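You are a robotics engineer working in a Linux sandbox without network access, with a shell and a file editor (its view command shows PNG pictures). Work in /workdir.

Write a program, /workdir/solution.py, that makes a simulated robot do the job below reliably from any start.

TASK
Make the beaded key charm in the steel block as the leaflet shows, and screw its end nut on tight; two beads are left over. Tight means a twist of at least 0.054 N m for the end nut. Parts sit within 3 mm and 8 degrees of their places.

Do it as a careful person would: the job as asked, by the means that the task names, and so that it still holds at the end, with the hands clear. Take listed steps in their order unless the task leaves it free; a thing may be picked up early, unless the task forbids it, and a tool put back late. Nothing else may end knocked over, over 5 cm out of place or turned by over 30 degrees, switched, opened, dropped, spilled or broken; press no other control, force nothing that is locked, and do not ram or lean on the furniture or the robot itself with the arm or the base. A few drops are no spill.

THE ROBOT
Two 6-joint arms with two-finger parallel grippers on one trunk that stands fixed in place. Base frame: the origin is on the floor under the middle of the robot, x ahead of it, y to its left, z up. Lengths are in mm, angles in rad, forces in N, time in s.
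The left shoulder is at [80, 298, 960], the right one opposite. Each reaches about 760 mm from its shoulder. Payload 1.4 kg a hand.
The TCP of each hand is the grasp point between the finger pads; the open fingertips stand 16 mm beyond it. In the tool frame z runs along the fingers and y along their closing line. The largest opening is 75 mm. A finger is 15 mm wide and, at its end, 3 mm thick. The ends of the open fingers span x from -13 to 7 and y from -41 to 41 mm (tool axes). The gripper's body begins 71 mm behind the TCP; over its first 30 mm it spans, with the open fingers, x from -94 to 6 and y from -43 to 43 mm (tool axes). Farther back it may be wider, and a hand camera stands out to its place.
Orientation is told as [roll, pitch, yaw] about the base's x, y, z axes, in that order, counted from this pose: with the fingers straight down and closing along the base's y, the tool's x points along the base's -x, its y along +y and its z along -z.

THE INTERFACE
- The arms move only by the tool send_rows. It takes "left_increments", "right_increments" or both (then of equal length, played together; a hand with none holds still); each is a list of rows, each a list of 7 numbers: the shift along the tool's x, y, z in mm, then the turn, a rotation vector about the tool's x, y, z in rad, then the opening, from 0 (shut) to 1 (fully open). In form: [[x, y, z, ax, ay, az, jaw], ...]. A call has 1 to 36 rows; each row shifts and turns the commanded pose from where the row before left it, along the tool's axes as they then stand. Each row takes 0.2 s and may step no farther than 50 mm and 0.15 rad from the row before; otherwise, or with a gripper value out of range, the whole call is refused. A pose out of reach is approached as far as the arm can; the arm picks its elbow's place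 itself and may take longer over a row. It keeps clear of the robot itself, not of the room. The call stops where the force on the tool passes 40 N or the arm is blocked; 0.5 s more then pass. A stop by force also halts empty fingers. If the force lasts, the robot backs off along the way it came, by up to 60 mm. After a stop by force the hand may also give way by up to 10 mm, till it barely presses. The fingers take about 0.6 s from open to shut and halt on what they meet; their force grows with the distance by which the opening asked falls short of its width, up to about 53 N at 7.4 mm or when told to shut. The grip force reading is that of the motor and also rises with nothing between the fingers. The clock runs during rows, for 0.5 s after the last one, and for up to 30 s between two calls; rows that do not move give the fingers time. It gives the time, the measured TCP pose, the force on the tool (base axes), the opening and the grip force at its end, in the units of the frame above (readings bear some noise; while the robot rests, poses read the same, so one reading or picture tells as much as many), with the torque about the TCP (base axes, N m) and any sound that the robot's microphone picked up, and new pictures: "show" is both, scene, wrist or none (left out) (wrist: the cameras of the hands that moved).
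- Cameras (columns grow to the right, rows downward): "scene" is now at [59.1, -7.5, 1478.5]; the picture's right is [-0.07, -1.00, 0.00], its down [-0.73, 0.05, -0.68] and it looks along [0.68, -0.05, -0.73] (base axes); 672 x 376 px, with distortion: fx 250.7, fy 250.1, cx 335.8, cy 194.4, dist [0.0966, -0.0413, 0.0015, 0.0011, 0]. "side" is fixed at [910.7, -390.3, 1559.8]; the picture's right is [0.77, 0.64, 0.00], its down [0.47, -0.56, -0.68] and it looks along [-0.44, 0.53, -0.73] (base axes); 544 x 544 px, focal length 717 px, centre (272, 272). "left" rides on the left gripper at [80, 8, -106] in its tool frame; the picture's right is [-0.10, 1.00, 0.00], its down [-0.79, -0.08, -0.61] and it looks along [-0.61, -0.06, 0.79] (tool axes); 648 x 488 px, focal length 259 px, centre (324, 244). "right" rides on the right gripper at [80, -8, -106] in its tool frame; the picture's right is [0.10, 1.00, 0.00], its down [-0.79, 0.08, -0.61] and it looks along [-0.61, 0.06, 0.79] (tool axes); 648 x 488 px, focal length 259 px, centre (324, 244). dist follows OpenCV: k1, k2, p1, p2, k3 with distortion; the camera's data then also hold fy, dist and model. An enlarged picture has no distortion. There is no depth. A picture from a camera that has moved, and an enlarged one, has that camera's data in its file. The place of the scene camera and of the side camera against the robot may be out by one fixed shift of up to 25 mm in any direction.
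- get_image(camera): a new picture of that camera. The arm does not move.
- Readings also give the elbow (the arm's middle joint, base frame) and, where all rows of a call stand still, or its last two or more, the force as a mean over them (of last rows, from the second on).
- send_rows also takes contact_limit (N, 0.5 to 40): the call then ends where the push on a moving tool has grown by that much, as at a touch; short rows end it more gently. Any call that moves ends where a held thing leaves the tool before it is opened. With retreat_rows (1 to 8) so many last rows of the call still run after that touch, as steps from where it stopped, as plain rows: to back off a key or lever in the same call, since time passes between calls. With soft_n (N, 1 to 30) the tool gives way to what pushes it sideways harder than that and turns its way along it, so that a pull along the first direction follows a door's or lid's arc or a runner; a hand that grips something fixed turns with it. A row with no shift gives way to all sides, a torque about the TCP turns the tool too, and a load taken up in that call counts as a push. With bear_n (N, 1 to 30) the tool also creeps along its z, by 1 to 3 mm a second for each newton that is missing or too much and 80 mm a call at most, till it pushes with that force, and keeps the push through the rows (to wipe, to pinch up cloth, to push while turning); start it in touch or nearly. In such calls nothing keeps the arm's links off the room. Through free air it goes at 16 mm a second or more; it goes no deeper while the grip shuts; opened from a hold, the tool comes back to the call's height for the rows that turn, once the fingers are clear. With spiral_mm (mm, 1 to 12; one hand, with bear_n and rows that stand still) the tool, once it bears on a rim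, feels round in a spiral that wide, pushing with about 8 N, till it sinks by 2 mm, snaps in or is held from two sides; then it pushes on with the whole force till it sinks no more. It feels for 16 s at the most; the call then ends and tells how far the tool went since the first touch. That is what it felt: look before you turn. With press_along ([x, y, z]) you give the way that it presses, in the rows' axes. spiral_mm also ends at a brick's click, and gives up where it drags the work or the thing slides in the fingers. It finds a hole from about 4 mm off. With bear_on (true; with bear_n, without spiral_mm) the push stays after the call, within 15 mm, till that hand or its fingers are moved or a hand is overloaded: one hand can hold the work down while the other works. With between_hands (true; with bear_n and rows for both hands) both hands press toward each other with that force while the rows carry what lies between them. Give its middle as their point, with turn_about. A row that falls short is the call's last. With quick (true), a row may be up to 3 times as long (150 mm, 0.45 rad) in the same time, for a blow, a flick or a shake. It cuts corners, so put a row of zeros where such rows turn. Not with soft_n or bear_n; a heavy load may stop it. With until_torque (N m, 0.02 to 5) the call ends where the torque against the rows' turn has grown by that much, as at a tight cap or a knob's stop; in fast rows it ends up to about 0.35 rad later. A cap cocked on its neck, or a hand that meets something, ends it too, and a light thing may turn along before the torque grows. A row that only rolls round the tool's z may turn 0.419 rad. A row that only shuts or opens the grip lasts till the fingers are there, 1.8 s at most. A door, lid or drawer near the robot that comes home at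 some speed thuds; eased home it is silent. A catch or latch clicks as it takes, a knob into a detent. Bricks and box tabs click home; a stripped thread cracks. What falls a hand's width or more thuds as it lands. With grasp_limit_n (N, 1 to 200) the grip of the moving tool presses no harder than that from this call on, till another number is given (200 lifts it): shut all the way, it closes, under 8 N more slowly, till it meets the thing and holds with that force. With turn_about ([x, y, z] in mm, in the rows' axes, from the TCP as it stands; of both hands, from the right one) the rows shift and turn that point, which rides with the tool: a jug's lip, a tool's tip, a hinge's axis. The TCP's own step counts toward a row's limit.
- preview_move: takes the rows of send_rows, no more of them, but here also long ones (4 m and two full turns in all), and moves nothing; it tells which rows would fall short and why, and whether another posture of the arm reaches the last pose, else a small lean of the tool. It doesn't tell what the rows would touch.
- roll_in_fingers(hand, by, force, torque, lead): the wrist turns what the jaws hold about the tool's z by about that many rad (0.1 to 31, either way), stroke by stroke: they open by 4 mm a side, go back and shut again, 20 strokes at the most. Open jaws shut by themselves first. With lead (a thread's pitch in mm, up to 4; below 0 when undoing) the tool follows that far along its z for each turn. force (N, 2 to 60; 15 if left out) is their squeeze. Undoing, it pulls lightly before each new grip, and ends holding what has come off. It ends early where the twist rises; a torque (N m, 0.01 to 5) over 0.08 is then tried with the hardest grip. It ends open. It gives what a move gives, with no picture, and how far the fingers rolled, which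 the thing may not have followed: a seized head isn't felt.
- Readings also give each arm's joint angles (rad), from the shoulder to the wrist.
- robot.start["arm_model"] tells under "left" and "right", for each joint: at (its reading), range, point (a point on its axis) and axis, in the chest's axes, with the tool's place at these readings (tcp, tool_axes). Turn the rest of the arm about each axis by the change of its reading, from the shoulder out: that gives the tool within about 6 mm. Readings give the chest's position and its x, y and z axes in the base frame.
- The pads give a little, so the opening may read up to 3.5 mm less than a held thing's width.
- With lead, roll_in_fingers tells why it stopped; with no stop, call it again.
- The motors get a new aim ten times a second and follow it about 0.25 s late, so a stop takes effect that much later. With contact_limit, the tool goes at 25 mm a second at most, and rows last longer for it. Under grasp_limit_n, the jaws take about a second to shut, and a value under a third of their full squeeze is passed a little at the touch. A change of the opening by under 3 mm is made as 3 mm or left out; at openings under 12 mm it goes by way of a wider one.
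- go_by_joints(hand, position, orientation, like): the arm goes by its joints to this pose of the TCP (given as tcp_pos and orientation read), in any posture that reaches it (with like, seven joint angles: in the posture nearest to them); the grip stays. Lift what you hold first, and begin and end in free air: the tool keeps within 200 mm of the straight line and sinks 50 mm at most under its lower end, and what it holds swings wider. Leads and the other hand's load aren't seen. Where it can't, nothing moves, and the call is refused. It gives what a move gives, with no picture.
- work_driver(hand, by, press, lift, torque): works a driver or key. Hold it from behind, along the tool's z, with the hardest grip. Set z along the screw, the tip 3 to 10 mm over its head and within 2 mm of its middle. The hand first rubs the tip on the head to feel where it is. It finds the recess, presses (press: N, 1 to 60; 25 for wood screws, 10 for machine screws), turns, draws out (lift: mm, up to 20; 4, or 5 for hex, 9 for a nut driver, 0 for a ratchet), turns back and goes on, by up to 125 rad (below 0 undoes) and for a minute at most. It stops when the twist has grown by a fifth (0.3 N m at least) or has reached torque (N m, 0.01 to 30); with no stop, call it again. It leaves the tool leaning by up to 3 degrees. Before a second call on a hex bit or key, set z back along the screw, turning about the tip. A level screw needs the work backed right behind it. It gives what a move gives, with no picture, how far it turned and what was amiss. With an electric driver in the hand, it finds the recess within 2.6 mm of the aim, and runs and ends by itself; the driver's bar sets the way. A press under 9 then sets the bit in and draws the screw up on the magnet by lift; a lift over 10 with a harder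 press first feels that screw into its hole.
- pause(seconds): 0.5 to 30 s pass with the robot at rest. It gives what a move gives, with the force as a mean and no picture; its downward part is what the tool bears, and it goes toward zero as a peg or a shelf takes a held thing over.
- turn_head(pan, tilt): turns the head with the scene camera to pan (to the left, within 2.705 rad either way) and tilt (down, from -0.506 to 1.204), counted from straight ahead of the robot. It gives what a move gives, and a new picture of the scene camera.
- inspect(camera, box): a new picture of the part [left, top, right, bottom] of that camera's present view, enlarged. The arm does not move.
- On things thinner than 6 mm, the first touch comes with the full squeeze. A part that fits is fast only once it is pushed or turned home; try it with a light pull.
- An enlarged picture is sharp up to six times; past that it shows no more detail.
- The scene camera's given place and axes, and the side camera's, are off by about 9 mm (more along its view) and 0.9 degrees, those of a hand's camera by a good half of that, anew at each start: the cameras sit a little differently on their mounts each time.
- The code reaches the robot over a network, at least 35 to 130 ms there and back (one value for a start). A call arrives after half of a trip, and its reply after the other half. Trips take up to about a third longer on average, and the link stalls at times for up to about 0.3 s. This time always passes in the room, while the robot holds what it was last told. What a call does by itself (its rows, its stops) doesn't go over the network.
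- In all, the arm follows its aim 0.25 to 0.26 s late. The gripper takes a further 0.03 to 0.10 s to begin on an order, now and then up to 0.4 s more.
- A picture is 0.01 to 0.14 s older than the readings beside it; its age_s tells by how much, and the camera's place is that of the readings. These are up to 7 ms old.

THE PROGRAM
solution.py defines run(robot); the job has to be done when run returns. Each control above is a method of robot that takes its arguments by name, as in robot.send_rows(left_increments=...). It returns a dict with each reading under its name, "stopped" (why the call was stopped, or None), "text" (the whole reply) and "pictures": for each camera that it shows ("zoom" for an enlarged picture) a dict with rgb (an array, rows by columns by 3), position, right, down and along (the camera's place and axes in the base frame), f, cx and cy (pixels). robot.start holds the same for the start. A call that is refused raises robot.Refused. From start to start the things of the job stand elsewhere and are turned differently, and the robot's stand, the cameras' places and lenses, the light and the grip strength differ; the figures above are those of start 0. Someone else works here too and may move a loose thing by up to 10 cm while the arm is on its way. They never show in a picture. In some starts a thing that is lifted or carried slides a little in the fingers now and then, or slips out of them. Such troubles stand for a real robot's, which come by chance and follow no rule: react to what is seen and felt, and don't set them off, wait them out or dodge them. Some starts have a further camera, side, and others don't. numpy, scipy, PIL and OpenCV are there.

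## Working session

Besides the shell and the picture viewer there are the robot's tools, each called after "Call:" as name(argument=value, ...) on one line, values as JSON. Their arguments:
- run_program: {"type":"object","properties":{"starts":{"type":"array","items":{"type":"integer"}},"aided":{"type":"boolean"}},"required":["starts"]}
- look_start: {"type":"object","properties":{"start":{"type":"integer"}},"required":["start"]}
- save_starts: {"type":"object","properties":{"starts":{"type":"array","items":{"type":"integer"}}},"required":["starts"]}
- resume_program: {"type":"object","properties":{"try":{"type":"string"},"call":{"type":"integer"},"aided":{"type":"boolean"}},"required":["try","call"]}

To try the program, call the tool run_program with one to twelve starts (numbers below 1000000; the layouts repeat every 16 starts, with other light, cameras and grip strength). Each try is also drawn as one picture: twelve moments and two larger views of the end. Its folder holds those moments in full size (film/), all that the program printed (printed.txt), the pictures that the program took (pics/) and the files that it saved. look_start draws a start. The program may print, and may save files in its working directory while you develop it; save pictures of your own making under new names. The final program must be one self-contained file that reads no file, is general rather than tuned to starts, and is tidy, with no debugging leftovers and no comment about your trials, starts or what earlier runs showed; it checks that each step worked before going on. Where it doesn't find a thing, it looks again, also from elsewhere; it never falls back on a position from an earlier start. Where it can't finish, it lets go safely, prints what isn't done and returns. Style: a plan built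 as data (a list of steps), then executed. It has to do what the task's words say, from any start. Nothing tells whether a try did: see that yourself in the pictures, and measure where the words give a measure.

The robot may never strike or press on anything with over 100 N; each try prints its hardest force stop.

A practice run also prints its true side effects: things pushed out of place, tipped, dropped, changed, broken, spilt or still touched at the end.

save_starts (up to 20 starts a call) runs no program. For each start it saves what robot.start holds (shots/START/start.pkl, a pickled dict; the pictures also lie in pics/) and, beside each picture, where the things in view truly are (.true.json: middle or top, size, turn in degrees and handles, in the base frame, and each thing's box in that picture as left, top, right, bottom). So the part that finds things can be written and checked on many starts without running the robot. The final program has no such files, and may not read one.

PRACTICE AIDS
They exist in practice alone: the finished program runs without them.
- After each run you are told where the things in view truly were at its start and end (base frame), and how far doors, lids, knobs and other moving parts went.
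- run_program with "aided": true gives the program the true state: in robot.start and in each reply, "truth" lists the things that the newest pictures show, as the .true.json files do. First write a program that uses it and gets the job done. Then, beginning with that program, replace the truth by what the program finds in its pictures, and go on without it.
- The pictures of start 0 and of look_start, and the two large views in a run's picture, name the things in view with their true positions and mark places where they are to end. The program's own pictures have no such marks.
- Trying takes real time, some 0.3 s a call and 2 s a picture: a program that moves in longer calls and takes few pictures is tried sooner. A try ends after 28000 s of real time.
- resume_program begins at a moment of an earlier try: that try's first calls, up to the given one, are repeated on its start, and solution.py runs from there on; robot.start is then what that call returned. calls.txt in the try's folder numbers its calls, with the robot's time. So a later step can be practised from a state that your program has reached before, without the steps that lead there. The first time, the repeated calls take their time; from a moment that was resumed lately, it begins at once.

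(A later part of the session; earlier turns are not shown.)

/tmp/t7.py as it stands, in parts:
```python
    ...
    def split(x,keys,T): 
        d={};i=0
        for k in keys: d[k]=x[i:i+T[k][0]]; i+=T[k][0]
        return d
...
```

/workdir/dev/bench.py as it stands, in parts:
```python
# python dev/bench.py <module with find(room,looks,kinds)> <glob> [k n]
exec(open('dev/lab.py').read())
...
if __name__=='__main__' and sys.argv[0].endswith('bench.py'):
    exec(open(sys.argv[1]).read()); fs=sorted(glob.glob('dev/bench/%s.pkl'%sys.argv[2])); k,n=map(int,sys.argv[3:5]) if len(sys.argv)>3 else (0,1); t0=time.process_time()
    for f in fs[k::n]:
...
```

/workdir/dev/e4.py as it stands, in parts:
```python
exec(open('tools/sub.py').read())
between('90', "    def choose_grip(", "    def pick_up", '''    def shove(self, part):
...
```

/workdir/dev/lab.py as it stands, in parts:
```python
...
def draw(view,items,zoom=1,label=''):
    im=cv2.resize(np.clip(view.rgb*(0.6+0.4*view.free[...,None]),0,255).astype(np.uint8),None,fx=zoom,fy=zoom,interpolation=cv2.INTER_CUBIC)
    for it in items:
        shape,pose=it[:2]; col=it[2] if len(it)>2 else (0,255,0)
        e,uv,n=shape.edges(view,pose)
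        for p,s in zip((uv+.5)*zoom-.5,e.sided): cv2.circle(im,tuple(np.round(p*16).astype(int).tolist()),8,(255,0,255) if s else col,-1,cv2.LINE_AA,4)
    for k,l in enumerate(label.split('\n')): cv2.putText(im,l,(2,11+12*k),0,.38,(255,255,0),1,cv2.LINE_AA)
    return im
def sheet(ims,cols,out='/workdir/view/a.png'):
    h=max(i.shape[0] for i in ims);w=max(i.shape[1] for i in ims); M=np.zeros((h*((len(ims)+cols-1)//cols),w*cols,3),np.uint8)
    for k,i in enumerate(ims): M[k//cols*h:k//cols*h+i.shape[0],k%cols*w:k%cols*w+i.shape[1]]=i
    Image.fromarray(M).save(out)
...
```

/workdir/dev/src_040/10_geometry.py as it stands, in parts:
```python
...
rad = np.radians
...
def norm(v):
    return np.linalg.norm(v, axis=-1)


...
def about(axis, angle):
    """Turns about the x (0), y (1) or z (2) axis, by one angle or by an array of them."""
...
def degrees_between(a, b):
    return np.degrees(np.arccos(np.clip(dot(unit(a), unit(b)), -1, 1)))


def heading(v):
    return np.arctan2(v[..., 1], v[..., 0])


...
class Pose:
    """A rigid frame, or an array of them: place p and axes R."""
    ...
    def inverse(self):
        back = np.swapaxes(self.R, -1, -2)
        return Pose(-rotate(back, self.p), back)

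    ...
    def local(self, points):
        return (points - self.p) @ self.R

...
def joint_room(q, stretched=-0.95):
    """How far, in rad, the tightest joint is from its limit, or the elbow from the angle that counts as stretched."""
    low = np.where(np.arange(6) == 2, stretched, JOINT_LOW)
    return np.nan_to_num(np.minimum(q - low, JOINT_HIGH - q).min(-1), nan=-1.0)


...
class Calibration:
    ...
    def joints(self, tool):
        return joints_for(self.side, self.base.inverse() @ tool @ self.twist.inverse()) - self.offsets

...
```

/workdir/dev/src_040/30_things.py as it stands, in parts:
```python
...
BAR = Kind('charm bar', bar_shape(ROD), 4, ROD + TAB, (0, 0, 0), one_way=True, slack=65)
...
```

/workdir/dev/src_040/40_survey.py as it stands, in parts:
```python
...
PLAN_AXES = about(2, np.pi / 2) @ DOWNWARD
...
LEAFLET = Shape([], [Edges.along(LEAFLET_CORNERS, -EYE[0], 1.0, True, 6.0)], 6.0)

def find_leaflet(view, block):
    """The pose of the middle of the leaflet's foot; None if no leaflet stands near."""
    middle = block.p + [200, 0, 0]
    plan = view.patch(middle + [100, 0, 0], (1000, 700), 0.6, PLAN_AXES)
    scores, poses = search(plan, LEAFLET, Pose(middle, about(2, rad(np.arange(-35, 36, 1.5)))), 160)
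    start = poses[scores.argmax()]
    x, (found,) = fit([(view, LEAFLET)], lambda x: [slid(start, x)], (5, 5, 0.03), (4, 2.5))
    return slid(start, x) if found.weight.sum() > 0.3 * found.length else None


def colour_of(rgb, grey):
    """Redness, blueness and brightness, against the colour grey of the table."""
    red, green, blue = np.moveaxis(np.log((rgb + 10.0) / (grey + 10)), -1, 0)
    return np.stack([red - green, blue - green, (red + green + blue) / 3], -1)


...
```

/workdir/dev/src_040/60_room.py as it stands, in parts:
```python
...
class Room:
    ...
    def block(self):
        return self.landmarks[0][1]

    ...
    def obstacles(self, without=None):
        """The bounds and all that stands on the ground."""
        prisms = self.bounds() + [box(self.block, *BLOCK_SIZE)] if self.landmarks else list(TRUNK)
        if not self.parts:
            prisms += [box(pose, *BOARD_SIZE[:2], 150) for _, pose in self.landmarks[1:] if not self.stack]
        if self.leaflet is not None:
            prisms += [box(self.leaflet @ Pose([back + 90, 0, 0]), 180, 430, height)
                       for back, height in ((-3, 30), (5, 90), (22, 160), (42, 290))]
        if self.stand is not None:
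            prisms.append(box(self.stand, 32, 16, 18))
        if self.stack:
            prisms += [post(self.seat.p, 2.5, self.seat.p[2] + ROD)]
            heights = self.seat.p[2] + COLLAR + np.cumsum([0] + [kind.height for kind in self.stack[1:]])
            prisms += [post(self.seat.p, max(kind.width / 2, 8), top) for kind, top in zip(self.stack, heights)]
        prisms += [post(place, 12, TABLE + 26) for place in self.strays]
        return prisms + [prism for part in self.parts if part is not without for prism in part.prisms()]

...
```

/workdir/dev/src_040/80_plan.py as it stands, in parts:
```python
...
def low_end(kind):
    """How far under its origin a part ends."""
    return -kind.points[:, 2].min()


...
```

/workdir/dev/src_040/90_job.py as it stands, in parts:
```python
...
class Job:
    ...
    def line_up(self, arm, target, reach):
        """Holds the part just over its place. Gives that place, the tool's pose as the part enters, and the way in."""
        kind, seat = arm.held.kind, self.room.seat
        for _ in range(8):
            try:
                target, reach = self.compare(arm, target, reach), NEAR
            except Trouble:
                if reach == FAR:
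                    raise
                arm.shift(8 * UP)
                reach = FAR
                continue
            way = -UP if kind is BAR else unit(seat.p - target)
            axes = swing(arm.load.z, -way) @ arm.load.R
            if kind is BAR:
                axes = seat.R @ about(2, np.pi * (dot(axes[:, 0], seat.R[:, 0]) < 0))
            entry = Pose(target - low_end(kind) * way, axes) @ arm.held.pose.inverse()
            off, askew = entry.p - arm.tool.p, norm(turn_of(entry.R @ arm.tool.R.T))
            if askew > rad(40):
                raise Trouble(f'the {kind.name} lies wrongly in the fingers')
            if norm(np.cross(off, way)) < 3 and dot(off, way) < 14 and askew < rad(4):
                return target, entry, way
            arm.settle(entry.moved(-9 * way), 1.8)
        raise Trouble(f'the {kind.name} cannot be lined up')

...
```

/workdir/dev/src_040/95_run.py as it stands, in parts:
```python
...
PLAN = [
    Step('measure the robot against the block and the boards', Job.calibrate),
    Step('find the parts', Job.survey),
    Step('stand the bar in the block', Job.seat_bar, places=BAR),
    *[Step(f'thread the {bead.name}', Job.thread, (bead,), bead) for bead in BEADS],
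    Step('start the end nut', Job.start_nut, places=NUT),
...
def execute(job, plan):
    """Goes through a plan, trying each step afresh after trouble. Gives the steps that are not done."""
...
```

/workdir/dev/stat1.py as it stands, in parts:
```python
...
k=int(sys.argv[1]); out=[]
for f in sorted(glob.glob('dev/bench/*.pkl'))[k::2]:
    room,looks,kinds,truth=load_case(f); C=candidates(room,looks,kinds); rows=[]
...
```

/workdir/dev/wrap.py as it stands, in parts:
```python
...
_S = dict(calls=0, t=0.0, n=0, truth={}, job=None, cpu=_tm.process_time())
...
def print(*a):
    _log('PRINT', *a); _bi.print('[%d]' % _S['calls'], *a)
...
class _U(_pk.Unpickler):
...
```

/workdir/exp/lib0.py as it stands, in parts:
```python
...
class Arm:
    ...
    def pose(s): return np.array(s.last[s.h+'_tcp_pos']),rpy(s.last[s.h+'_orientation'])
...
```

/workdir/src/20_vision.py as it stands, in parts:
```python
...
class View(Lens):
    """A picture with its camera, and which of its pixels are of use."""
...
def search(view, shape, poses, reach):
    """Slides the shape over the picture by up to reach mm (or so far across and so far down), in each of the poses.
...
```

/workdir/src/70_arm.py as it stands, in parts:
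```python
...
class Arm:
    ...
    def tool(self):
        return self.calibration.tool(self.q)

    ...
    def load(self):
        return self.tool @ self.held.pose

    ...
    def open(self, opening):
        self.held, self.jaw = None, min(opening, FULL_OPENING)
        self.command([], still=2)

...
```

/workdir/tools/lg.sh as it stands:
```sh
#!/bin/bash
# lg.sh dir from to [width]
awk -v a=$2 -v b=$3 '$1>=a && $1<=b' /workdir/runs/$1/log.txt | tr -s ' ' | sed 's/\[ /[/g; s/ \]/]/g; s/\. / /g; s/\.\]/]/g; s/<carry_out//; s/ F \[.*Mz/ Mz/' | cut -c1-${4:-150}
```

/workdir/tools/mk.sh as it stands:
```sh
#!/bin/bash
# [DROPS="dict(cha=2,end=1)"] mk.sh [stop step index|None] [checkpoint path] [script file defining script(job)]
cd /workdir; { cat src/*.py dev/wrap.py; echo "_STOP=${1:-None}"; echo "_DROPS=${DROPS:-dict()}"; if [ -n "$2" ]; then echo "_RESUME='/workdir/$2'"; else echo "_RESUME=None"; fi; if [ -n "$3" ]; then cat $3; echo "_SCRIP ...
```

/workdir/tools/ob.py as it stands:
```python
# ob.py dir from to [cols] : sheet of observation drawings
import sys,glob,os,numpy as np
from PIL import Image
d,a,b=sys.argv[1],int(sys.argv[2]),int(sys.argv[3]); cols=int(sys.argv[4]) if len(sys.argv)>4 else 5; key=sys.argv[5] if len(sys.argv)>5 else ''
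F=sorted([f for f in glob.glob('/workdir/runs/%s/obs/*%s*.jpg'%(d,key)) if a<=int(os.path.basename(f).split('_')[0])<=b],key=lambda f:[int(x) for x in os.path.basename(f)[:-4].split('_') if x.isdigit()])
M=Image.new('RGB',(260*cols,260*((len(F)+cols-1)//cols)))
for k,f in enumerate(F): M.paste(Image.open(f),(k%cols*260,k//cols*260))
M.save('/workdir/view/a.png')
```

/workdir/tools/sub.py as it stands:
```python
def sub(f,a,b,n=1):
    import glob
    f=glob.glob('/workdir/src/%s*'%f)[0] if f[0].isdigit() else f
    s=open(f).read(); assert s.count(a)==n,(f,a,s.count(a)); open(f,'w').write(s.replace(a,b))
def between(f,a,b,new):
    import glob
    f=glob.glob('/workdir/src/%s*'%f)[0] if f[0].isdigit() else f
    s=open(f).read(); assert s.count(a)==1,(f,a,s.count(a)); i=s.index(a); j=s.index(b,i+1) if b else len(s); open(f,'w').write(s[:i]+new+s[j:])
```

```bash
cd /workdir && grep -E 'MEM|STEP|PRINT|block|survey' runs/044_start435/log.txt | awk '{printf "%s | ", $0}' | tr -s ' ' | cut -c1-1800; echo; grep -E ' block|survey' runs/043_start435/log.txt
```

```text
 0 0 STEP measure the robot against the block and the boards cpu 0 | 0 0 CHECKPOINT measure the robot against the block and the boards | 4 6 MEM 233 171 inspect | 5 6 MEM 171 171 inspect | 6 6 MEM 171 171 inspect | 7 6 MEM 171 171 inspect | 8 6 MEM 171 171 inspect | 9 6 MEM 171 171 inspect | 10 6 MEM 290 154 send_rows | 24 57 block [471. -29.1 740. ] leaflet [589.7 -63. 740. ] [-0.5 0.5 0.4 -1.1 1.4 -2.5] [ 0.3 0.7 0.1 -3.2 -0.7 -2. ] | 24 57 STEP find the parts cpu 11 | 25 57 MEM 321 186 inspect | 26 57 MEM 186 186 inspect | 27 57 MEM 186 186 inspect | 28 57 MEM 186 186 inspect | 29 57 MEM 186 186 inspect | 30 57 MEM 186 186 inspect | 31 57 survey [('charm', 488, -170, 762, 0), ('brass', 476, 160, 751, 0), ('birch',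 371, 175, 749, 0), ('teal ', 370, -177, 748, 0), ('white', 409, 69, 749, 22), ('red b', 538, 237, 748, 0), ('walnu', 401, 249, 748, 90), ('brass', 387, -256, 751, 0), ('end n', 481, -309, 747, 180), ('blue ', 487, 99, 754, 0), ('yello', 421, -212, 754, 0)] strays [] | 31 57 STEP stand the bar in the block cpu 22 | 31 57 CHECKPOINT stand the bar in the block | 31 57 MEM 280 180 send_rows | 32 82 MEM 180 180 inspect | 33 82 MEM 224 205 send_rows | 34 86 MEM 205 205 inspect | 35 86 MEM 238 238 send_rows | 36 89 MEM 238 238 send_rows | 37 90 MEM 238 238 send_rows | 38 91 MEM 238 238 send_rows | 39 92 MEM 238 238 send_rows | 40 92 MEM 238 238 send_rows | 41 94 MEM 238 238 send_rows | 42 95 MEM 238 238 send_rows | 43 97 MEM 237 140 send_rows | 45 98 MEM 207 140 send_rows | 49 104 MEM 180 180 send_rows | 50 107 MEM 180 180 send_rows | 51 108 MEM 180 180 send_rows | 52 109 MEM 180 180 inspect | 53 109 MEM 180 180 inspect | 54 109 MEM 180 180 send_rows | 55 111 MEM 180 180 send_rows | 56 112 MEM 180 180 send_rows | 57 112 MEM 180 180 send_rows | 58 113 MEM 180 180 s

   0     0 STEP measure the robot against the block and the boards cpu 0
   0     0 CHECKPOINT measure the robot against the block and the boards
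  24    57   block [471.1 -29.3 740. ] leaflet [589.8 -63.2 740. ] [-0.4  0.5  0.1 -0.8  1.4 -2.7] [ 0.2  0.5  0.4 -3.3 -0.7 -1.8]
  31    57   survey [('charm', 488, -170, 762, 0), ('brass', 476, 160, 751, 0), ('birch', 371, 175, 749, 0), ('teal ', 370, -177, 748, 0), ('white', 409, 69, 749, 23), ('red b', 538, 237, 748, 0), ('walnu', 401, 249, 748, 90), ('brass', 387, -256, 751, 0), ('end n', 481, -309, 748, 180), ('blue ', 487, 99, 754, 0), ('yello', 421, -212, 754, 0)] strays []
  31    57 STEP stand the bar in the block cpu 22
  31    57 CHECKPOINT stand the bar in the block
```

```bash
cd /workdir && cat > /tmp/leaf.py <<'E'
exec(open('dev/bench.py').read())
src=open('src/40_survey.py').read(); i=src.index('def find_leaflet'); j=src.index('def colour_of')
exec(src[i:j].replace('find_leaflet','leaf2').replace('0.6, PLAN','0.45, PLAN'))
worst=[]
for f in sorted(glob.glob('dev/bench/*.pkl')):
    room,V,kinds,truth=_U(open(f,'rb')).load(); p,pose,ff,c=V[0]; v=View(cv2.imdecode(p,1).astype(np.float32),pose,ff,c)
    a,b=find_leaflet(v,room.block),leaf2(v,room.block)
    if a is None or b is None: print(f,a is None,b is None); continue
    worst.append((round(float(norm(a.p-b.p)),2),round(float(degrees_between(a.R[:,0],b.R[:,0])),2),f[10:]))
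print(len(worst),sorted(worst)[-5:])
E
time python /tmp/leaf.py
```

```text
189 [(11.47, 0.01, 'mid_029_62_60.pkl'), (11.52, 0.01, 'mid_029_62_351.pkl'), (14.14, 0.01, 'mid_029_62_480.pkl'), (14.31, 0.02, 'mid_031_62_56.pkl'), (14.41, 0.02, 'mid_031_62_271.pkl')]
real	2m8.382s
user	3m13.871s
sys	0m8.596s
```

```bash
cd /workdir && cat > /tmp/leaf.py <<'E'
exec(open('dev/bench.py').read())
src=open('src/40_survey.py').read(); i=src.index('def find_leaflet'); j=src.index('def colour_of')
exec(src[i:j].replace('find_leaflet','leaf2').replace('0.6, PLAN','0.45, PLAN'))
ims=[]
for f in ['mid_029_62_480','mid_031_62_56']:
    room,V,kinds,truth=_U(open('dev/bench/%s.pkl'%f,'rb')).load(); p,pose,ff,c=V[0]; v=View(cv2.imdecode(p,1).astype(np.float32),pose,ff,c)
    a,b=find_leaflet(v,room.block),leaf2(v,room.block); print(a.p,b.p,room.block.p)
    ims+= [draw(v,[(LEAFLET,a)],1.1,'0.6'),draw(v,[(LEAFLET,b)],1.1,'0.45')]
sheet(ims,2)
E
python /tmp/leaf.py
```

```text
[714.27  35.5  740.  ] [712.3  49.5 740. ] [559.28  22.15 740.  ]
[713.81  36.14 740.  ] [711.84  50.31 740.  ] [558.76  22.98 740.  ]
```

View /workdir/view/a.png

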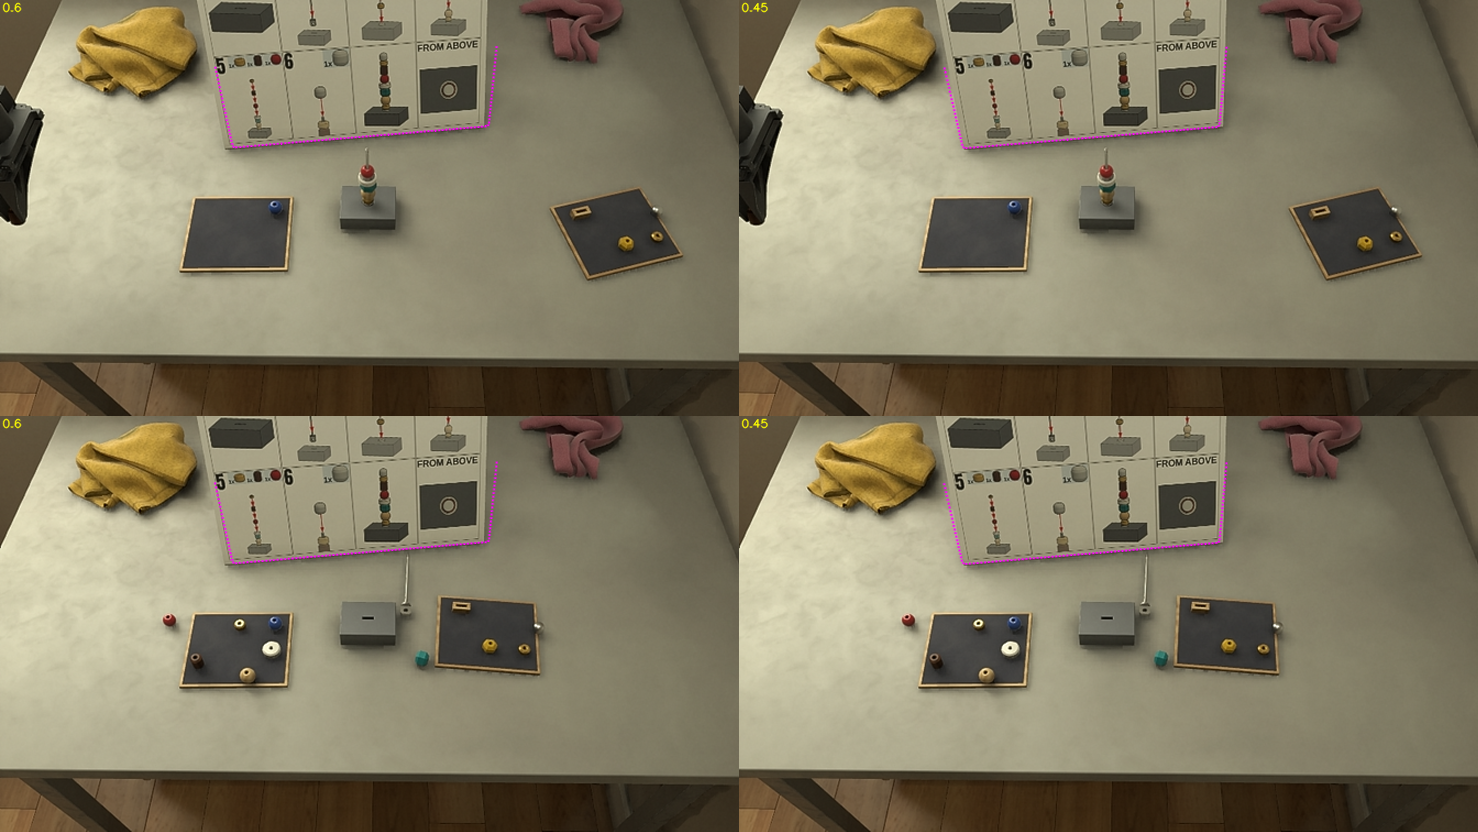

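```bash
cd /workdir && python - <<'E'
exec(open('tools/sub.py').read())
sub('40','(1000, 700), 0.6, PLAN_AXES','(1000, 700), 0.45, PLAN_AXES')
sub('60','180, 430, height','180, 450, height')
E
cat > /tmp/leaf.py <<'E'
exec(open('dev/bench.py').read())
T0=pickle.load(open('/workdir/dev/truth.pkl','rb'))
for f in sorted(glob.glob('dev/bench/first*.pkl')):
    room,V,kinds,truth=_U(open(f,'rb')).load(); p,pose,ff,c=V[0]; v=View(cv2.imdecode(p,1).astype(np.float32),pose,ff,c)
    a=find_leaflet(v,room.block); k=int(f.split('_')[-1][:-4])%16
    T={t['name']:t for t in T0[k]}
    if a is None: print(f,'NONE'); continue
    if 'leaflet' in T and 'slotted steel block' in T:
        d=np.array(T['leaflet']['centre'])-T['slotted steel block']['centre']+room.block.p
        print(k,np.round(a.local(d)[:2]).astype(int),round(np.degrees(heading(a.R[:,0]))-90-T['leaflet']['yaw']),end='; ')
E
python /tmp/leaf.py
```

```text
3 [93  3] -1; 13 [93 -1] 0; 15 [92 -1] 1; 3 [93 -1] 0; 3 [93  0] 0; 15 [92 -3] 1; 13 [92  1] 0; 15 [93 -4] 1; 3 [93  1] 0; 13 [93  4] -1; 3 [93  3] -1; 13 [93  2] -1; 15 [92  3] 0; 
```

```bash
cd /workdir && python - <<'E'
exec(open('tools/sub.py').read())
sub('90','''            entry = Pose(target - low_end(kind) * way, axes) @ arm.held.pose.inverse()
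''','''            spins = about(2, rad([0] if kind is BAR else [0, 5, -5, 10, -10]))
            entries = Pose(target - low_end(kind) * way, axes @ spins) @ arm.held.pose.inverse()
            entry = entries[(joint_room(arm.calibration.joints(entries)) > 0).argmax()]
''')
E
awk 'length>120' src/*.py; grep -n "holding" runs/041_start318/log.txt | tail -4; ls runs/041_start318/cp_340.pkl; tools/mk.sh 11 runs/041_start318/cp_340.pkl
```

```text
449: 268   365 CHECKPOINT holding
504: 299   397 CHECKPOINT holding
573: 340   455 CHECKPOINT holding
602: 361   473 CHECKPOINT holding
runs/041_start318/cp_340.pkl
```

```bash
cd /workdir && cat > dev/s_old.py <<'E'
def script(job):
    job.robot = _S['robot']
    for o in job.arms + [job.head]:
        if hasattr(o, 'lens'): o.whole = o.lens
    print('left', [s.name for s in execute(job, PLAN[10:])])
E
tools/mk.sh 11 runs/041_start318/cp_340.pkl dev/s_old.py
```

```text
(no output)
```

Call:
resume_program(try="041_start318", call=340, aided=true)

```text
start 318: the program ran to its end; ended at 541 s after 103 calls; force stops 0; side effects: none; picture: runs/045_start318/film.png
truly, at the start (base frame, mm): charm bar middle [593.0, -121.0, 810.0], turned -95.0 degrees; brass spacer bead middle [559.0, 206.0, 751.0], turned -89.0 degrees; round birch bead middle [469.0, 183.0, 755.0], turned 18.0 degrees; teal faceted bead middle [505.0, -60.0, 750.0], turned 162.0 degrees; white disc bead middle [515.0, 155.0, 751.0], turned 68.0 degrees; round red bead middle [569.0, 313.0, 748.0], turned -110.0 degrees; walnut barrel bead middle [492.0, 257.0, 756.0], turned -89.0 degrees; brass spacer bead middle [521.0, -207.0, 751.0], turned -95.0 degrees; end nut middle [559.0, -233.0, 753.0], turned 160.0 degrees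; bead board middle [523.0, 205.0, 743.0], turned -89.0 degrees; round blue bead middle [560.0, 154.0, 754.0], turned -89.0 degrees; slotted steel block middle [562.0, 18.0, 754.0], turned -90.0 degrees
truly, at the end (base frame, mm): charm bar middle [562.0, 18.0, 817.0], turned -90.0 degrees; brass spacer bead middle [562.0, 18.0, 776.0], turned -61.0 degrees; round birch bead middle [562.0, 18.0, 790.0], turned -50.0 degrees; teal faceted bead middle [561.0, 18.0, 807.0], turned -102.0 degrees; white disc bead middle [561.0, 18.0, 821.0], turned 98.0 degrees; round red bead middle [562.0, 18.0, 835.0], turned -176.0 degrees; walnut barrel bead middle [562.0, 18.0, 852.0], turned -66.0 degrees; brass spacer bead middle [563.0, 18.0, 867.0], turned -143.0 degrees; end nut middle [562.0, 18.0, 886.0], turned 121.0 degrees; slotted steel block middle [562.0, 18.0, 754.0], turned -90.0 degrees; round blue bead middle [560.0, 154.0, 754.0], turned -89.0 degrees; bead board middle [523.0, 205.0, 743.0], turned -89.0 degrees; yellow faceted bead middle [523.0, -159.0, 753.0], turned -94.0 degrees; leaflet middle [805.0, 53.0, 873.0], turned -82.0 degrees; bar board middle [553.0, -159.0, 748.0], turned -94.0 degrees
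[431] start the end nut: the right arm cannot reach there
```

```bash
cd /workdir && tools/lg.sh 045_start318 340 445 170 | grep -v -E 'fitted|MEM|find_target|heights' | cut -c1-150 | head -120
```

```text
 340 0 STEP start the end nut cpu 0
 340 0 CHECKPOINT start the end nut
 340 0 CHECKPOINT holding
 341 458 r travel<bring<insert 11 at [552.8 16.7 912.1] yl 69 45 lag [1.1 -0.3 3.6] [0.2 -0.2 -0.2] o 15.1 13 Mz 0.01
 342 459 l travel<bring<insert 2 at [548.3 122.8 949.5] yl -90 53 lag [-0.3 0.4 -1.1] [0.2 -0 -0.1] o 31.0 0 Mz -0.01
 344 459 obs find_held q [65 30] shift [0 -0.4 0.8] [-0.2 -1.9 -1.3] z [0.5 -2 100]
 344 459 hold [2.3 -0.2 11.2] [-71.1 -0 -70.4] target [1.7 2.9 115.6] load [-2.7 -2.6 18.9] yaw -99.8 apart 142
 345 460 r settle<line_up 1 at [555.9 19 910.8] yl 68 44 lag [-0 1 -0.9] [-0.1 0.1 0.3] o 15.1 12 Mz -0.01
 347 460 obs find_held q [62 39] shift [0.2 -0 0] [0.2 -3.4 -1.2] z [-0.1 0.6 100]
 347 460 hold [2.4 -0.2 11.1] [-71 0 -70.5] target [1.4 4.2 115.6] load [0.6 -2 17.5] yaw -100.1 apart 142
 348 462 r creep<push_nut 1 at [555.1 20.8 908.7] yl 68 43 lag [0.3 0.8 -1.4] [0 -0.1 0] o 15.1 12 Mz 0.03
 349 463 r creep<push_nut 1 at [554.9 21 905.5] yl 68 43 lag [0.5 0.5 -0.8] [-0 0.1 0] o 15.1 12 Mz 0.02
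 350 464 r creep<push_nut 1 at [557.5 21.9 904.6] yl 68 43 lag [-2.1 -0.4 -2.3] [-0.1 0.3 0.1] o 15.1 12 Mz -0.01
 351 464 r creep<push_nut 1 at [555.4 21.5 901.6] yl 68 43 lag [-0.1 -0.1 -1.8] [0.1 -0 -0] o 15.1 13 Mz 0.02
 352 465 r creep<push_nut 1 at [555.6 21.9 902] yl 68 43 lag [-0.3 -0.6 -4.8] [-0 0.1 -0] o 15.1 12 Mz 0.02
 353 465 obs find_beads q [46] shift [1.6 -2.5 0.7] z [-0.9 1.2 100]
 354 467 r creep<push_nut 1 at [556.8 19.8 901.1] yl 68 43 lag [-1.2 2 -0.8] [0.2 -0.2 0.1] o 15.1 12 Mz -0.05
 355 468 r creep<push_nut 1 at [555.1 22.3 901.8] yl 68 43 lag [0.5 -0.4 1.4] [0 -0.1 0] o 15.1 12 Mz 0.01
 356 469 r creep<push_nut 1 at [553.8 21.8 902.3] yl 68 43 lag [1.8 0.2 4] [0.2 -0.4 -0] o 15.1 13 Mz 0.04
 357 470 r creep<push_nut 1 at [554.4 22.2 905] yl 68 43 lag [1.2 -0.1 4.3] [0.2 -0.4 -0] o 15.1 12 Mz 0.00
 358 470 r creep<push_nut 1 at [553.6 21.4 904] yl 68 42 lag [2.1 0.9 8.3] [0.4 -0.8 -0] o 15.1 13 Mz 0.02
 359 471 r creep<push_nut 1 at [554.3 21.9 908.7] yl 69 43 lag [1.4 0.5 6.5] [0.2 -0.6 -0.1] o 15.1 12 Mz -0.01
 360 471 obs find_beads q [47] shift [1.6 -2 1.1] z [-1 0.8 100]
 361 472 r insert<start_nut 1 at [553.9 21.2 907.8] yl 68 43 lag [1.6 0.5 2] [0 -0.1 0] o 15.1 12 Mz 0.04
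 363 472 obs find_held q [64 33] shift [0.2 0.2 -0] [-1.2 -2.3 -1.1] z [0.9 1.9 100]
 363 472 hold [2.6 -0.2 10.8] [-70.9 0 -70.5] target [2.8 3 115.9] load [-3 1 14.2] yaw -100.1 apart 141
 364 474 r settle<line_up 1 at [556 22.2 910.8] yl 69 43 lag [1.4 -1.6 -0.7] [0.2 -0 -0.2] o 15.1 12 Mz -0.06
 365 475 r settle<line_up 1 at [556.4 21.4 910.2] yl 69 43 lag [1 -0.8 -0.2] [0.3 -0.1 -0.2] o 15.1 12 Mz -0.02
 367 475 obs find_held q [64 35] shift [0.3 0.2 -0.1] [-3.2 -1.5 -1.3] z [1.2 2.4 100]
 367 475 hold [3.1 -0.3 10.1] [-70.9 0.1 -70.5] target [4.8 1.1 116] load [-2.9 2.3 16.7] yaw -100.0 apart 140
 368 476 r settle<line_up 1 at [556.5 20 907.3] yl 64 43 lag [3.2 -0.8 2.7] [0.1 -0.4 -0.3] o 15.1 12 Mz 0.15
 369 477 r settle<line_up 1 at [559.2 18.9 908.3] yl 63 43 lag [0.5 0.4 1.7] [0.3 -0.4 0.1] o 15.1 13 Mz -0.02
 370 478 r settle<line_up 1 at [559.3 20.2 908.8] yl 64 44 lag [0.4 -0.9 1.1] [-0.3 0.2 -0.1] o 15.1 12 Mz -0.01
 372 478 obs find_held q [54 36] shift [1 1.9 -0.3] [-1.2 0.8 -1.1] z [-1.4 -10.1 99.5]
 372 478 hold [2.3 -0.1 11] [-68.5 0 -72.8] target [3.5 1.8 115.6] load [2 1.6 15.7] yaw -104.9 apart 140
 373 480 r creep<push_nut 1 at [558 18 905.5] yl 63 41 lag [-0.2 1.2 2] [0.2 -0.2 0.2] o 15.1 12 Mz 0.07
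 374 481 r creep<push_nut 1 at [558.2 18.1 906.6] yl 64 42 lag [-0.5 1 -1.6] [-0.1 0.2 0] o 15.1 13 Mz -0.01
 375 482 r creep<push_nut 1 at [558.5 19.2 902.4] yl 64 42 lag [-0.9 -0.2 0.1] [-0 0 -0] o 15.1 12 Mz 0.05
 376 482 r creep<push_nut 1 at [557.6 18.8 902] yl 64 42 lag [-0.1 0.3 -2] [-0.3 0.3 -0.1] o 15.1 12 Mz 0.02
 377 483 r creep<push_nut 1 at [558.3 18.9 901.9] yl 64 42 lag [-0.9 0.1 -4.3] [-0.1 0.5 0.1] o 15.1 12 Mz 0.00
 378 483 obs find_beads q [47] shift [1.4 -2.6 0.9] z [-2.4 1.2 100]
 379 484 r creep<push_nut 1 at [560 19.9 904.7] yl 64 43 lag [-1.7 -1 -4.2] [-0.4 0.4 -0] o 15.1 12 Mz -0.01
 380 485 r creep<push_nut 1 at [559.1 19.1 905.6] yl 63 42 lag [-0.7 -0.1 -2.1] [0.2 0.1 0.1] o 15.1 12 Mz 0.01
 381 486 r creep<push_nut 1 at [559.2 19.6 909] yl 64 42 lag [-0.7 -0.6 -2.7] [-0.1 -0.2 0] o 15.1 12 Mz -0.01
 382 486 obs find_beads q [50] shift [1.2 -1.6 1.3] z [-3.2 1.4 99.9]
 383 487 r insert<start_nut 1 at [559.2 19.8 909.7] yl 64 42 lag [-1.4 -0.6 0.2] [0.1 -0.2 -0.1] o 15.1 12 Mz -0.02
 385 487 obs find_held q [65 19] shift [0.2 -0.1 0] [-0.1 1.1 -0.6] z [4 3 99.9]
 387 487 obs find_held q [65 21] shift [-0.1 -0.6 0.1] [-0.3 0 -1] z [4.1 3.6 99.9]
 387 487 hold [2 -0.2 11.3] [-68.6 0 -72.7] target [2.2 -2.2 117.6] load [3.3 5.2 14.3] yaw -104.8 apart 139
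 388 489 r settle<line_up 1 at [557.3 16.1 918.8] yl 64 45 lag [-1.3 -2.2 -7.2] [-0.8 1.1 -0.1] o 15.1 12 Mz -0.06
 389 490 r settle<line_up 1 at [555.6 14.2 909.6] yl 64 43 lag [0.5 -0.2 2.1] [0.5 -0.5 -0.2] o 15.1 12 Mz -0.03
 390 491 r settle<line_up 1 at [555.9 13.3 908.5] yl 64 43 lag [0.2 0.7 3.1] [0.3 -0.7 0.1] o 15.1 12 Mz -0.04
 391 492 r settle<line_up 1 at [556.1 14.3 909.6] yl 64 44 lag [-0.1 -0.4 2.1] [0.1 -0.3 0] o 15.1 13 Mz -0.04
 393 492 obs find_held q [56 34] shift [0.7 1.3 -0.2] [-0.9 1.2 -0] z [-3.3 -11.3 99.3]
 393 492 hold [1.6 -0.1 11.7] [-66.4 0.3 -74.8] target [3.1 3 115.3] load [-0.3 -4.7 16.6] yaw -104.8 apart 140
 394 494 r settle<line_up 1 at [556.8 19 910.5] yl 53 39 lag [-0.7 1.8 -0.6] [0.2 -0.1 0.4] o 15.1 12 Mz -0.07
 395 495 r settle<line_up 1 at [556.5 21.8 911.7] yl 54 40 lag [-0.4 -1.1 -1.8] [-0.2 0.3 -0.2] o 15.1 12 Mz 0.00
 396 496 r settle<line_up 1 at [555.4 20 909.2] yl 54 39 lag [0.7 0.7 0.7] [0.4 -0.2 0.1] o 15.1 12 Mz 0.03
 398 496 obs find_held q [54 25] shift [0.4 -0 -0.1] [2.4 -2.1 5] z [2.5 6 99.8]
 399 497 r shift<line_up 1 at [555 20.3 913.7] yl 54 39 lag [1.1 0.5 4.2] [0.1 -0.4 -0] o 15.1 13 Mz 0.00
 401 497 obs find_held q [64 23] shift [0.3 0.1 -0.1] [-1 -0.7 -2.1] z [5.2 3 99.8]
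 401 497 hold [2.1 -0.2 11.1] [-66.5 0.4 -74.6] target [3.2 2.8 116.5] load [-1.2 -0.5 19.3] yaw -114.7 apart 129
 402 499 r creep<push_nut 1 at [557.8 20.7 916.1] yl 54 40 lag [-1.1 0.6 -0.7] [-0.3 0.3 0] o 15.1 12 Mz -0.06
 403 499 r creep<push_nut 1 at [555.9 21.5 908.8] yl 54 39 lag [0.7 -0.3 4.1] [0.5 -0.7 -0] o 15.1 12 Mz 0.01
 404 500 r creep<push_nut 1 at [556.6 21.9 911.5] yl 54 40 lag [-0 -0.8 -1.1] [-0.2 -0 -0.1] o 15.1 12 Mz -0.03
 405 501 r creep<push_nut 1 at [555.7 22.3 909.1] yl 54 40 lag [0.8 -1.2 -1.3] [-0.1 0.3 -0.1] o 15.1 13 Mz 0.09
 406 502 r creep<push_nut 1 at [555.7 20.1 904.9] yl 54 39 lag [0.7 0.9 0.5] [0.1 -0.3 0.1] o 15.1 12 Mz -0.02
 407 503 r creep<push_nut 1 at [555.1 21.2 901.8] yl 54 40 lag [1.2 -0.3 1.1] [-0.1 0.1 -0.1] o 15.1 12 Mz 0.02
 408 504 r creep<push_nut 1 at [556.1 19.1 898.4] yl 54 40 lag [0.2 1.8 1.9] [0 -0.1 0] o 15.1 12 Mz -0.04
 409 505 r creep<push_nut 1 at [555.6 20.3 898.2] yl 54 40 lag [0.7 0.5 0.7] [0.1 -0.1 0] o 15.1 12 Mz -0.01
 410 506 r creep<push_nut 1 at [556 20.6 898.3] yl 54 40 lag [0.2 0.2 -0.7] [0.1 -0.1 0] o 15.1 12 Mz -0.01
 411 507 r creep<push_nut 1 at [556.9 21.5 898.9] yl 54 40 lag [-0.7 -0.7 -2.6] [-0.3 0.4 -0.1] o 15.1 11 Mz -0.03
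 412 507 r creep<push_nut 1 at [557.8 22.5 898.8] yl 54 41 lag [-1.7 -1.8 -4.5] [-0.6 0.8 -0.2] o 15.1 12 Mz 0.05
 414 507 obs find_held q [54 23] shift [0.2 -0.1 -0.1] [4 -0.9 5.4] z [1 2.4 100]
 414 507 hold [2.2 -0.3 11] [-66.6 0.4 -74.6] target [1.8 0.4 116.6] load [3.2 4.3 4.4] yaw -114.5 apart 134
 414 507 on_rod False
 415 507 obs find_beads q [47] shift [4.8 0.3 1.8] z [-0.6 1.2 100]
 416 509 r creep<push_nut 1 at [558.7 21.5 898.3] yl 54 41 lag [-1 1 -1.1] [-0.3 0.3 0.1] o 15.1 11 Mz -0.01
 417 510 r creep<push_nut 1 at [556.2 23.2 897] yl 54 40 lag [1.6 -0.6 3.1] [0.4 -0.4 -0.2] o 15.1 12 Mz 0.04
 418 511 r creep<push_nut 1 at [555.9 22.4 900.2] yl 54 40 lag [2 0.3 2.9] [0.2 -0.6 -0.1] o 15.1 12 Mz 0.07
 419 512 r creep<push_nut 1 at [556.6 21.2 899.2] yl 54 40 lag [1.4 1.5 6.9] [0.2 -0.6 -0] o 15.1 11 Mz 0.04
 420 512 r creep<push_nut 1 at [555.5 21.1 899.6] yl 54 40 lag [2.6 1.7 9.5] [0.5 -1.1 0.1] o 15.1 11 Mz 0.05
 421 513 r creep<push_nut 1 at [555.7 20.6 907.5] yl 54 40 lag [2.4 2.2 4.6] [0.3 -0.7 0.2] o 15.1 11 Mz -0.02
 422 513 obs find_beads q [55] shift [1.5 -0.7 9.8] z [-3 1.2 99.9]
 423 514 r creep<push_nut 1 at [553.9 20.1 904.2] yl 54 39 lag [2.7 1 5.5] [0.4 -0.5 0.1] o 15.1 11 Mz 0.06
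 424 515 r creep<push_nut 1 at [555.2 19.6 904.5] yl 54 39 lag [1.3 1.4 2.7] [0.3 -0.5 0.2] o 15.1 11 Mz 0.03
 425 516 r creep<push_nut 1 at [555.7 19.3 902.4] yl 54 39 lag [0.7 1.7 2.3] [0.1 -0.3 0.2] o 15.1 11 Mz 0.01
 426 517 r creep<push_nut 1 at [556 20.9 899.9] yl 54 40 lag [0.3 0 2.3] [-0.2 0.1 0.1] o 14.8 8 Mz 0.02
 427 518 r creep<push_nut 1 at [556.6 20.4 899.5] yl 54 40 lag [-0.4 0.5 0.2] [-0.1 0.2 0.2] o 14.8 9 Mz -0.04
 428 519 r creep<push_nut 1 at [556.9 21.2 898.5] yl 54 40 lag [-0.7 -0.4 -1.3] [-0.2 0.3 0.1] o 14.8 8 Mz 0.00
 429 520 r creep<push_nut 1 at [558.5 21.8 899.1] yl 54 41 lag [-2.3 -1.1 -3.5] [-0.6 0.9 0.1] o 14.8 9 Mz 0.00
 430 521 r creep<push_nut 1 at [558.6 22.1 898.4] yl 54 41 lag [-2.5 -1.4 -5] [-0.5 0.9 0.1] o 14.8 9 Mz 0.00
 431 525 l park<start_nut 17 at [233.1 438.5 1001.6] yl -0 0 lag [1.9 1.5 -1.6] [0 0 0.4] o 31.0 0 Mz -0.04
 431 525 PRINT start the end nut: the right arm cannot reach there
 432 526 r open<release<back_off 0 at [557.6 21.7 897.2] yl 54 40 lag [-1.6 -1 -3.9] [-0.3 0.5 0.1] o 30.6 0 Mz -0.02
 433 528 r shift<release 1 at [540 -3.6 937.6] yl 54 40 lag [-0.5 0.9 0.4] [-0.4 0.3 -0] o 30.6 0 Mz -0.05
 434 532 r park<clear_out<regroup 18 at [234.4 -440 996.7] yl 0 0 lag [0.6 -0 3.3] [-0.3 0.4 0.1] o 30.6 0 Mz 0.01
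 441 532 survey [('blue ', 553, 159, 755, 0), ('yello', 520, -156, 753, 0)] strays []
 441 532 STEP start the end nut cpu 8
 441 532 CHECKPOINT start the end nut
 442 541 l travel<in_place 17 at [520.7 64.8 951.1] yl -60 45 lag [1 0.8 -1.4] [0.2 -0.1 -0.1] o 31.0 0 Mz -0.02
 443 541 obs in_place q [61] shift [-0.6 -2.1 1.4] z [0.7 -1.6 100]
 443 541 colour end nut [1.9 -3.6 -39.1] misfit 0.8
 443 541 STEP screw the end nut tight cpu 8
 443 541 CHECKPOINT screw the end nut tight
 443 541 END cpu 8
```

```bash
cd /workdir && python tools/ob.py 045_start318 344 414 6 find_held
```

```text
(no output)
```

View /workdir/view/a.png

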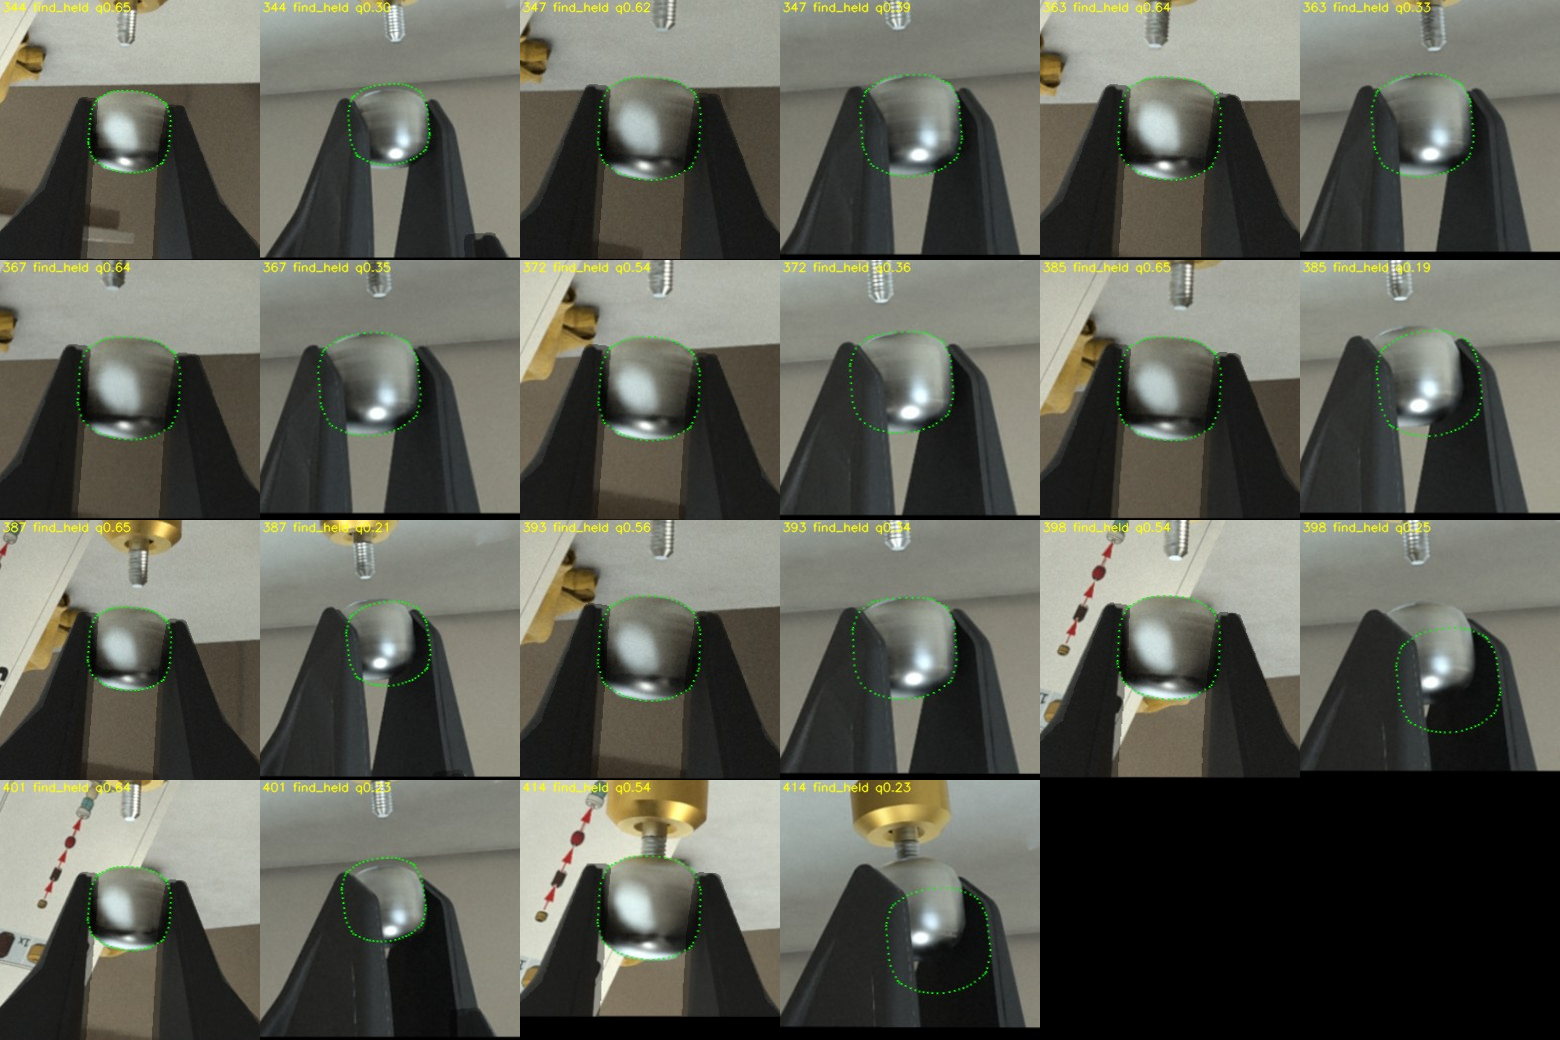

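```bash
cd /workdir && python - <<'E'
exec(open('tools/sub.py').read())
sub('90','''            spins = about(2, rad([0] if kind is BAR else [0, 5, -5, 10, -10]))
            entries = Pose(target - low_end(kind) * way, axes @ spins) @ arm.held.pose.inverse()
            entry = entries[(joint_room(arm.calibration.joints(entries)) > 0).argmax()]
''','''            entry = Pose(target - low_end(kind) * way, axes) @ arm.held.pose.inverse()
''')
E
cat > dev/stat4.py <<'E'
import glob,re,numpy as np
def vec(l,key): return np.array(re.search(key+r' \[([^\]]*)\]',l).group(1).split(),float)
for f in sorted(glob.glob('runs/0[34]*/log.txt')):
    L=open(f).read().split('\n'); tool=None; out=[]; push=None
    for l in L:
        if ' at [' in l and 'lag' in l:
            p,lag=vec(l,'at'),vec(l,'lag')
            if 'creep<push_nut' in l:
                if push is not None and not push.get('end'): push['steps'].append((p[2]-push['entry'],lag[2]))
            elif 'settle<line_up' in l or 'shift<line_up' in l or 'insert<start' in l: tool=p
            elif 'travel<bring' in l and 'o 1' in l: tool=p
        if ' hold [' in l and 'target' in l and tool is not None:
            if push and push['steps'] and not push.get('end'): push['end']='rod?'; continue
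            push=dict(entry=tool[2]-vec(l,'load')[2]+7.5,steps=[]); out.append(push)
        if push and push['steps']:
            if 'on_rod' in l and push.get('end') in (None,'rod?'): push['end']=l.split()[-1]
            if 'find_beads' in l and not push.get('end'): push['end']='short'
    out=[p for p in out if p['steps']]
    if out: print(f[5:-8].replace('start',''),' | '.join('%.1f/%.1f %s'%(*p['steps'][-1],p.get('end')) for p in out))
E
python dev/stat4.py
```

```text
031_61 -2.8/-5.5 True
032_80 -2.7/-5.1 True
032_81 -2.8/-5.2 True
032_82 -0.8/-6.2 rod?
032_83 -2.6/-5.6 True
032_84 -2.3/-5.7 False | -5.5/3.2 True
032_85 -2.9/-5.6 True
032_86 -1.9/-7.0 True
032_87 -3.2/-5.6 True
032_88 -1.6/-4.2 True
032_89 -2.9/-5.3 True
032_90 -3.1/-5.6 True
032_91 -2.5/-5.6 True
033_62 -2.4/-4.6 True
033_92 -2.6/-5.8 False
033_93 -2.4/-4.2 True
033_94 -3.4/-5.1 True
033_95 -3.1/-5.7 True
035_92 -1.9/-4.0 False
037_75 -2.9/-6.0 True
038_204 0.4/-4.3 short | 0.6/-6.4 short | -2.2/-4.5 True
038_205 -2.5/-4.4 False
038_206 -2.6/-5.9 True
038_207 -1.4/-4.5 short
038_208 -2.9/-5.8 True
038_209 -2.1/-5.8 True
038_210 -1.7/-4.2 True
038_211 -2.6/-5.7 True
038_212 -0.3/-6.0 short | -2.8/-5.3 True
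038_213 -2.9/-4.9 True
038_214 -3.0/-5.6 True
038_215 -1.9/-6.4 False
041_313 -3.2/-5.1 True
041_317 -3.8/-5.2 False
041_318 0.1/-5.8 short | -3.1/-5.5 False
041_320 -4.3/-2.6 True
045_318 1.2/-4.8 short | 1.3/-4.3 short | -3.1/-4.5 False
```

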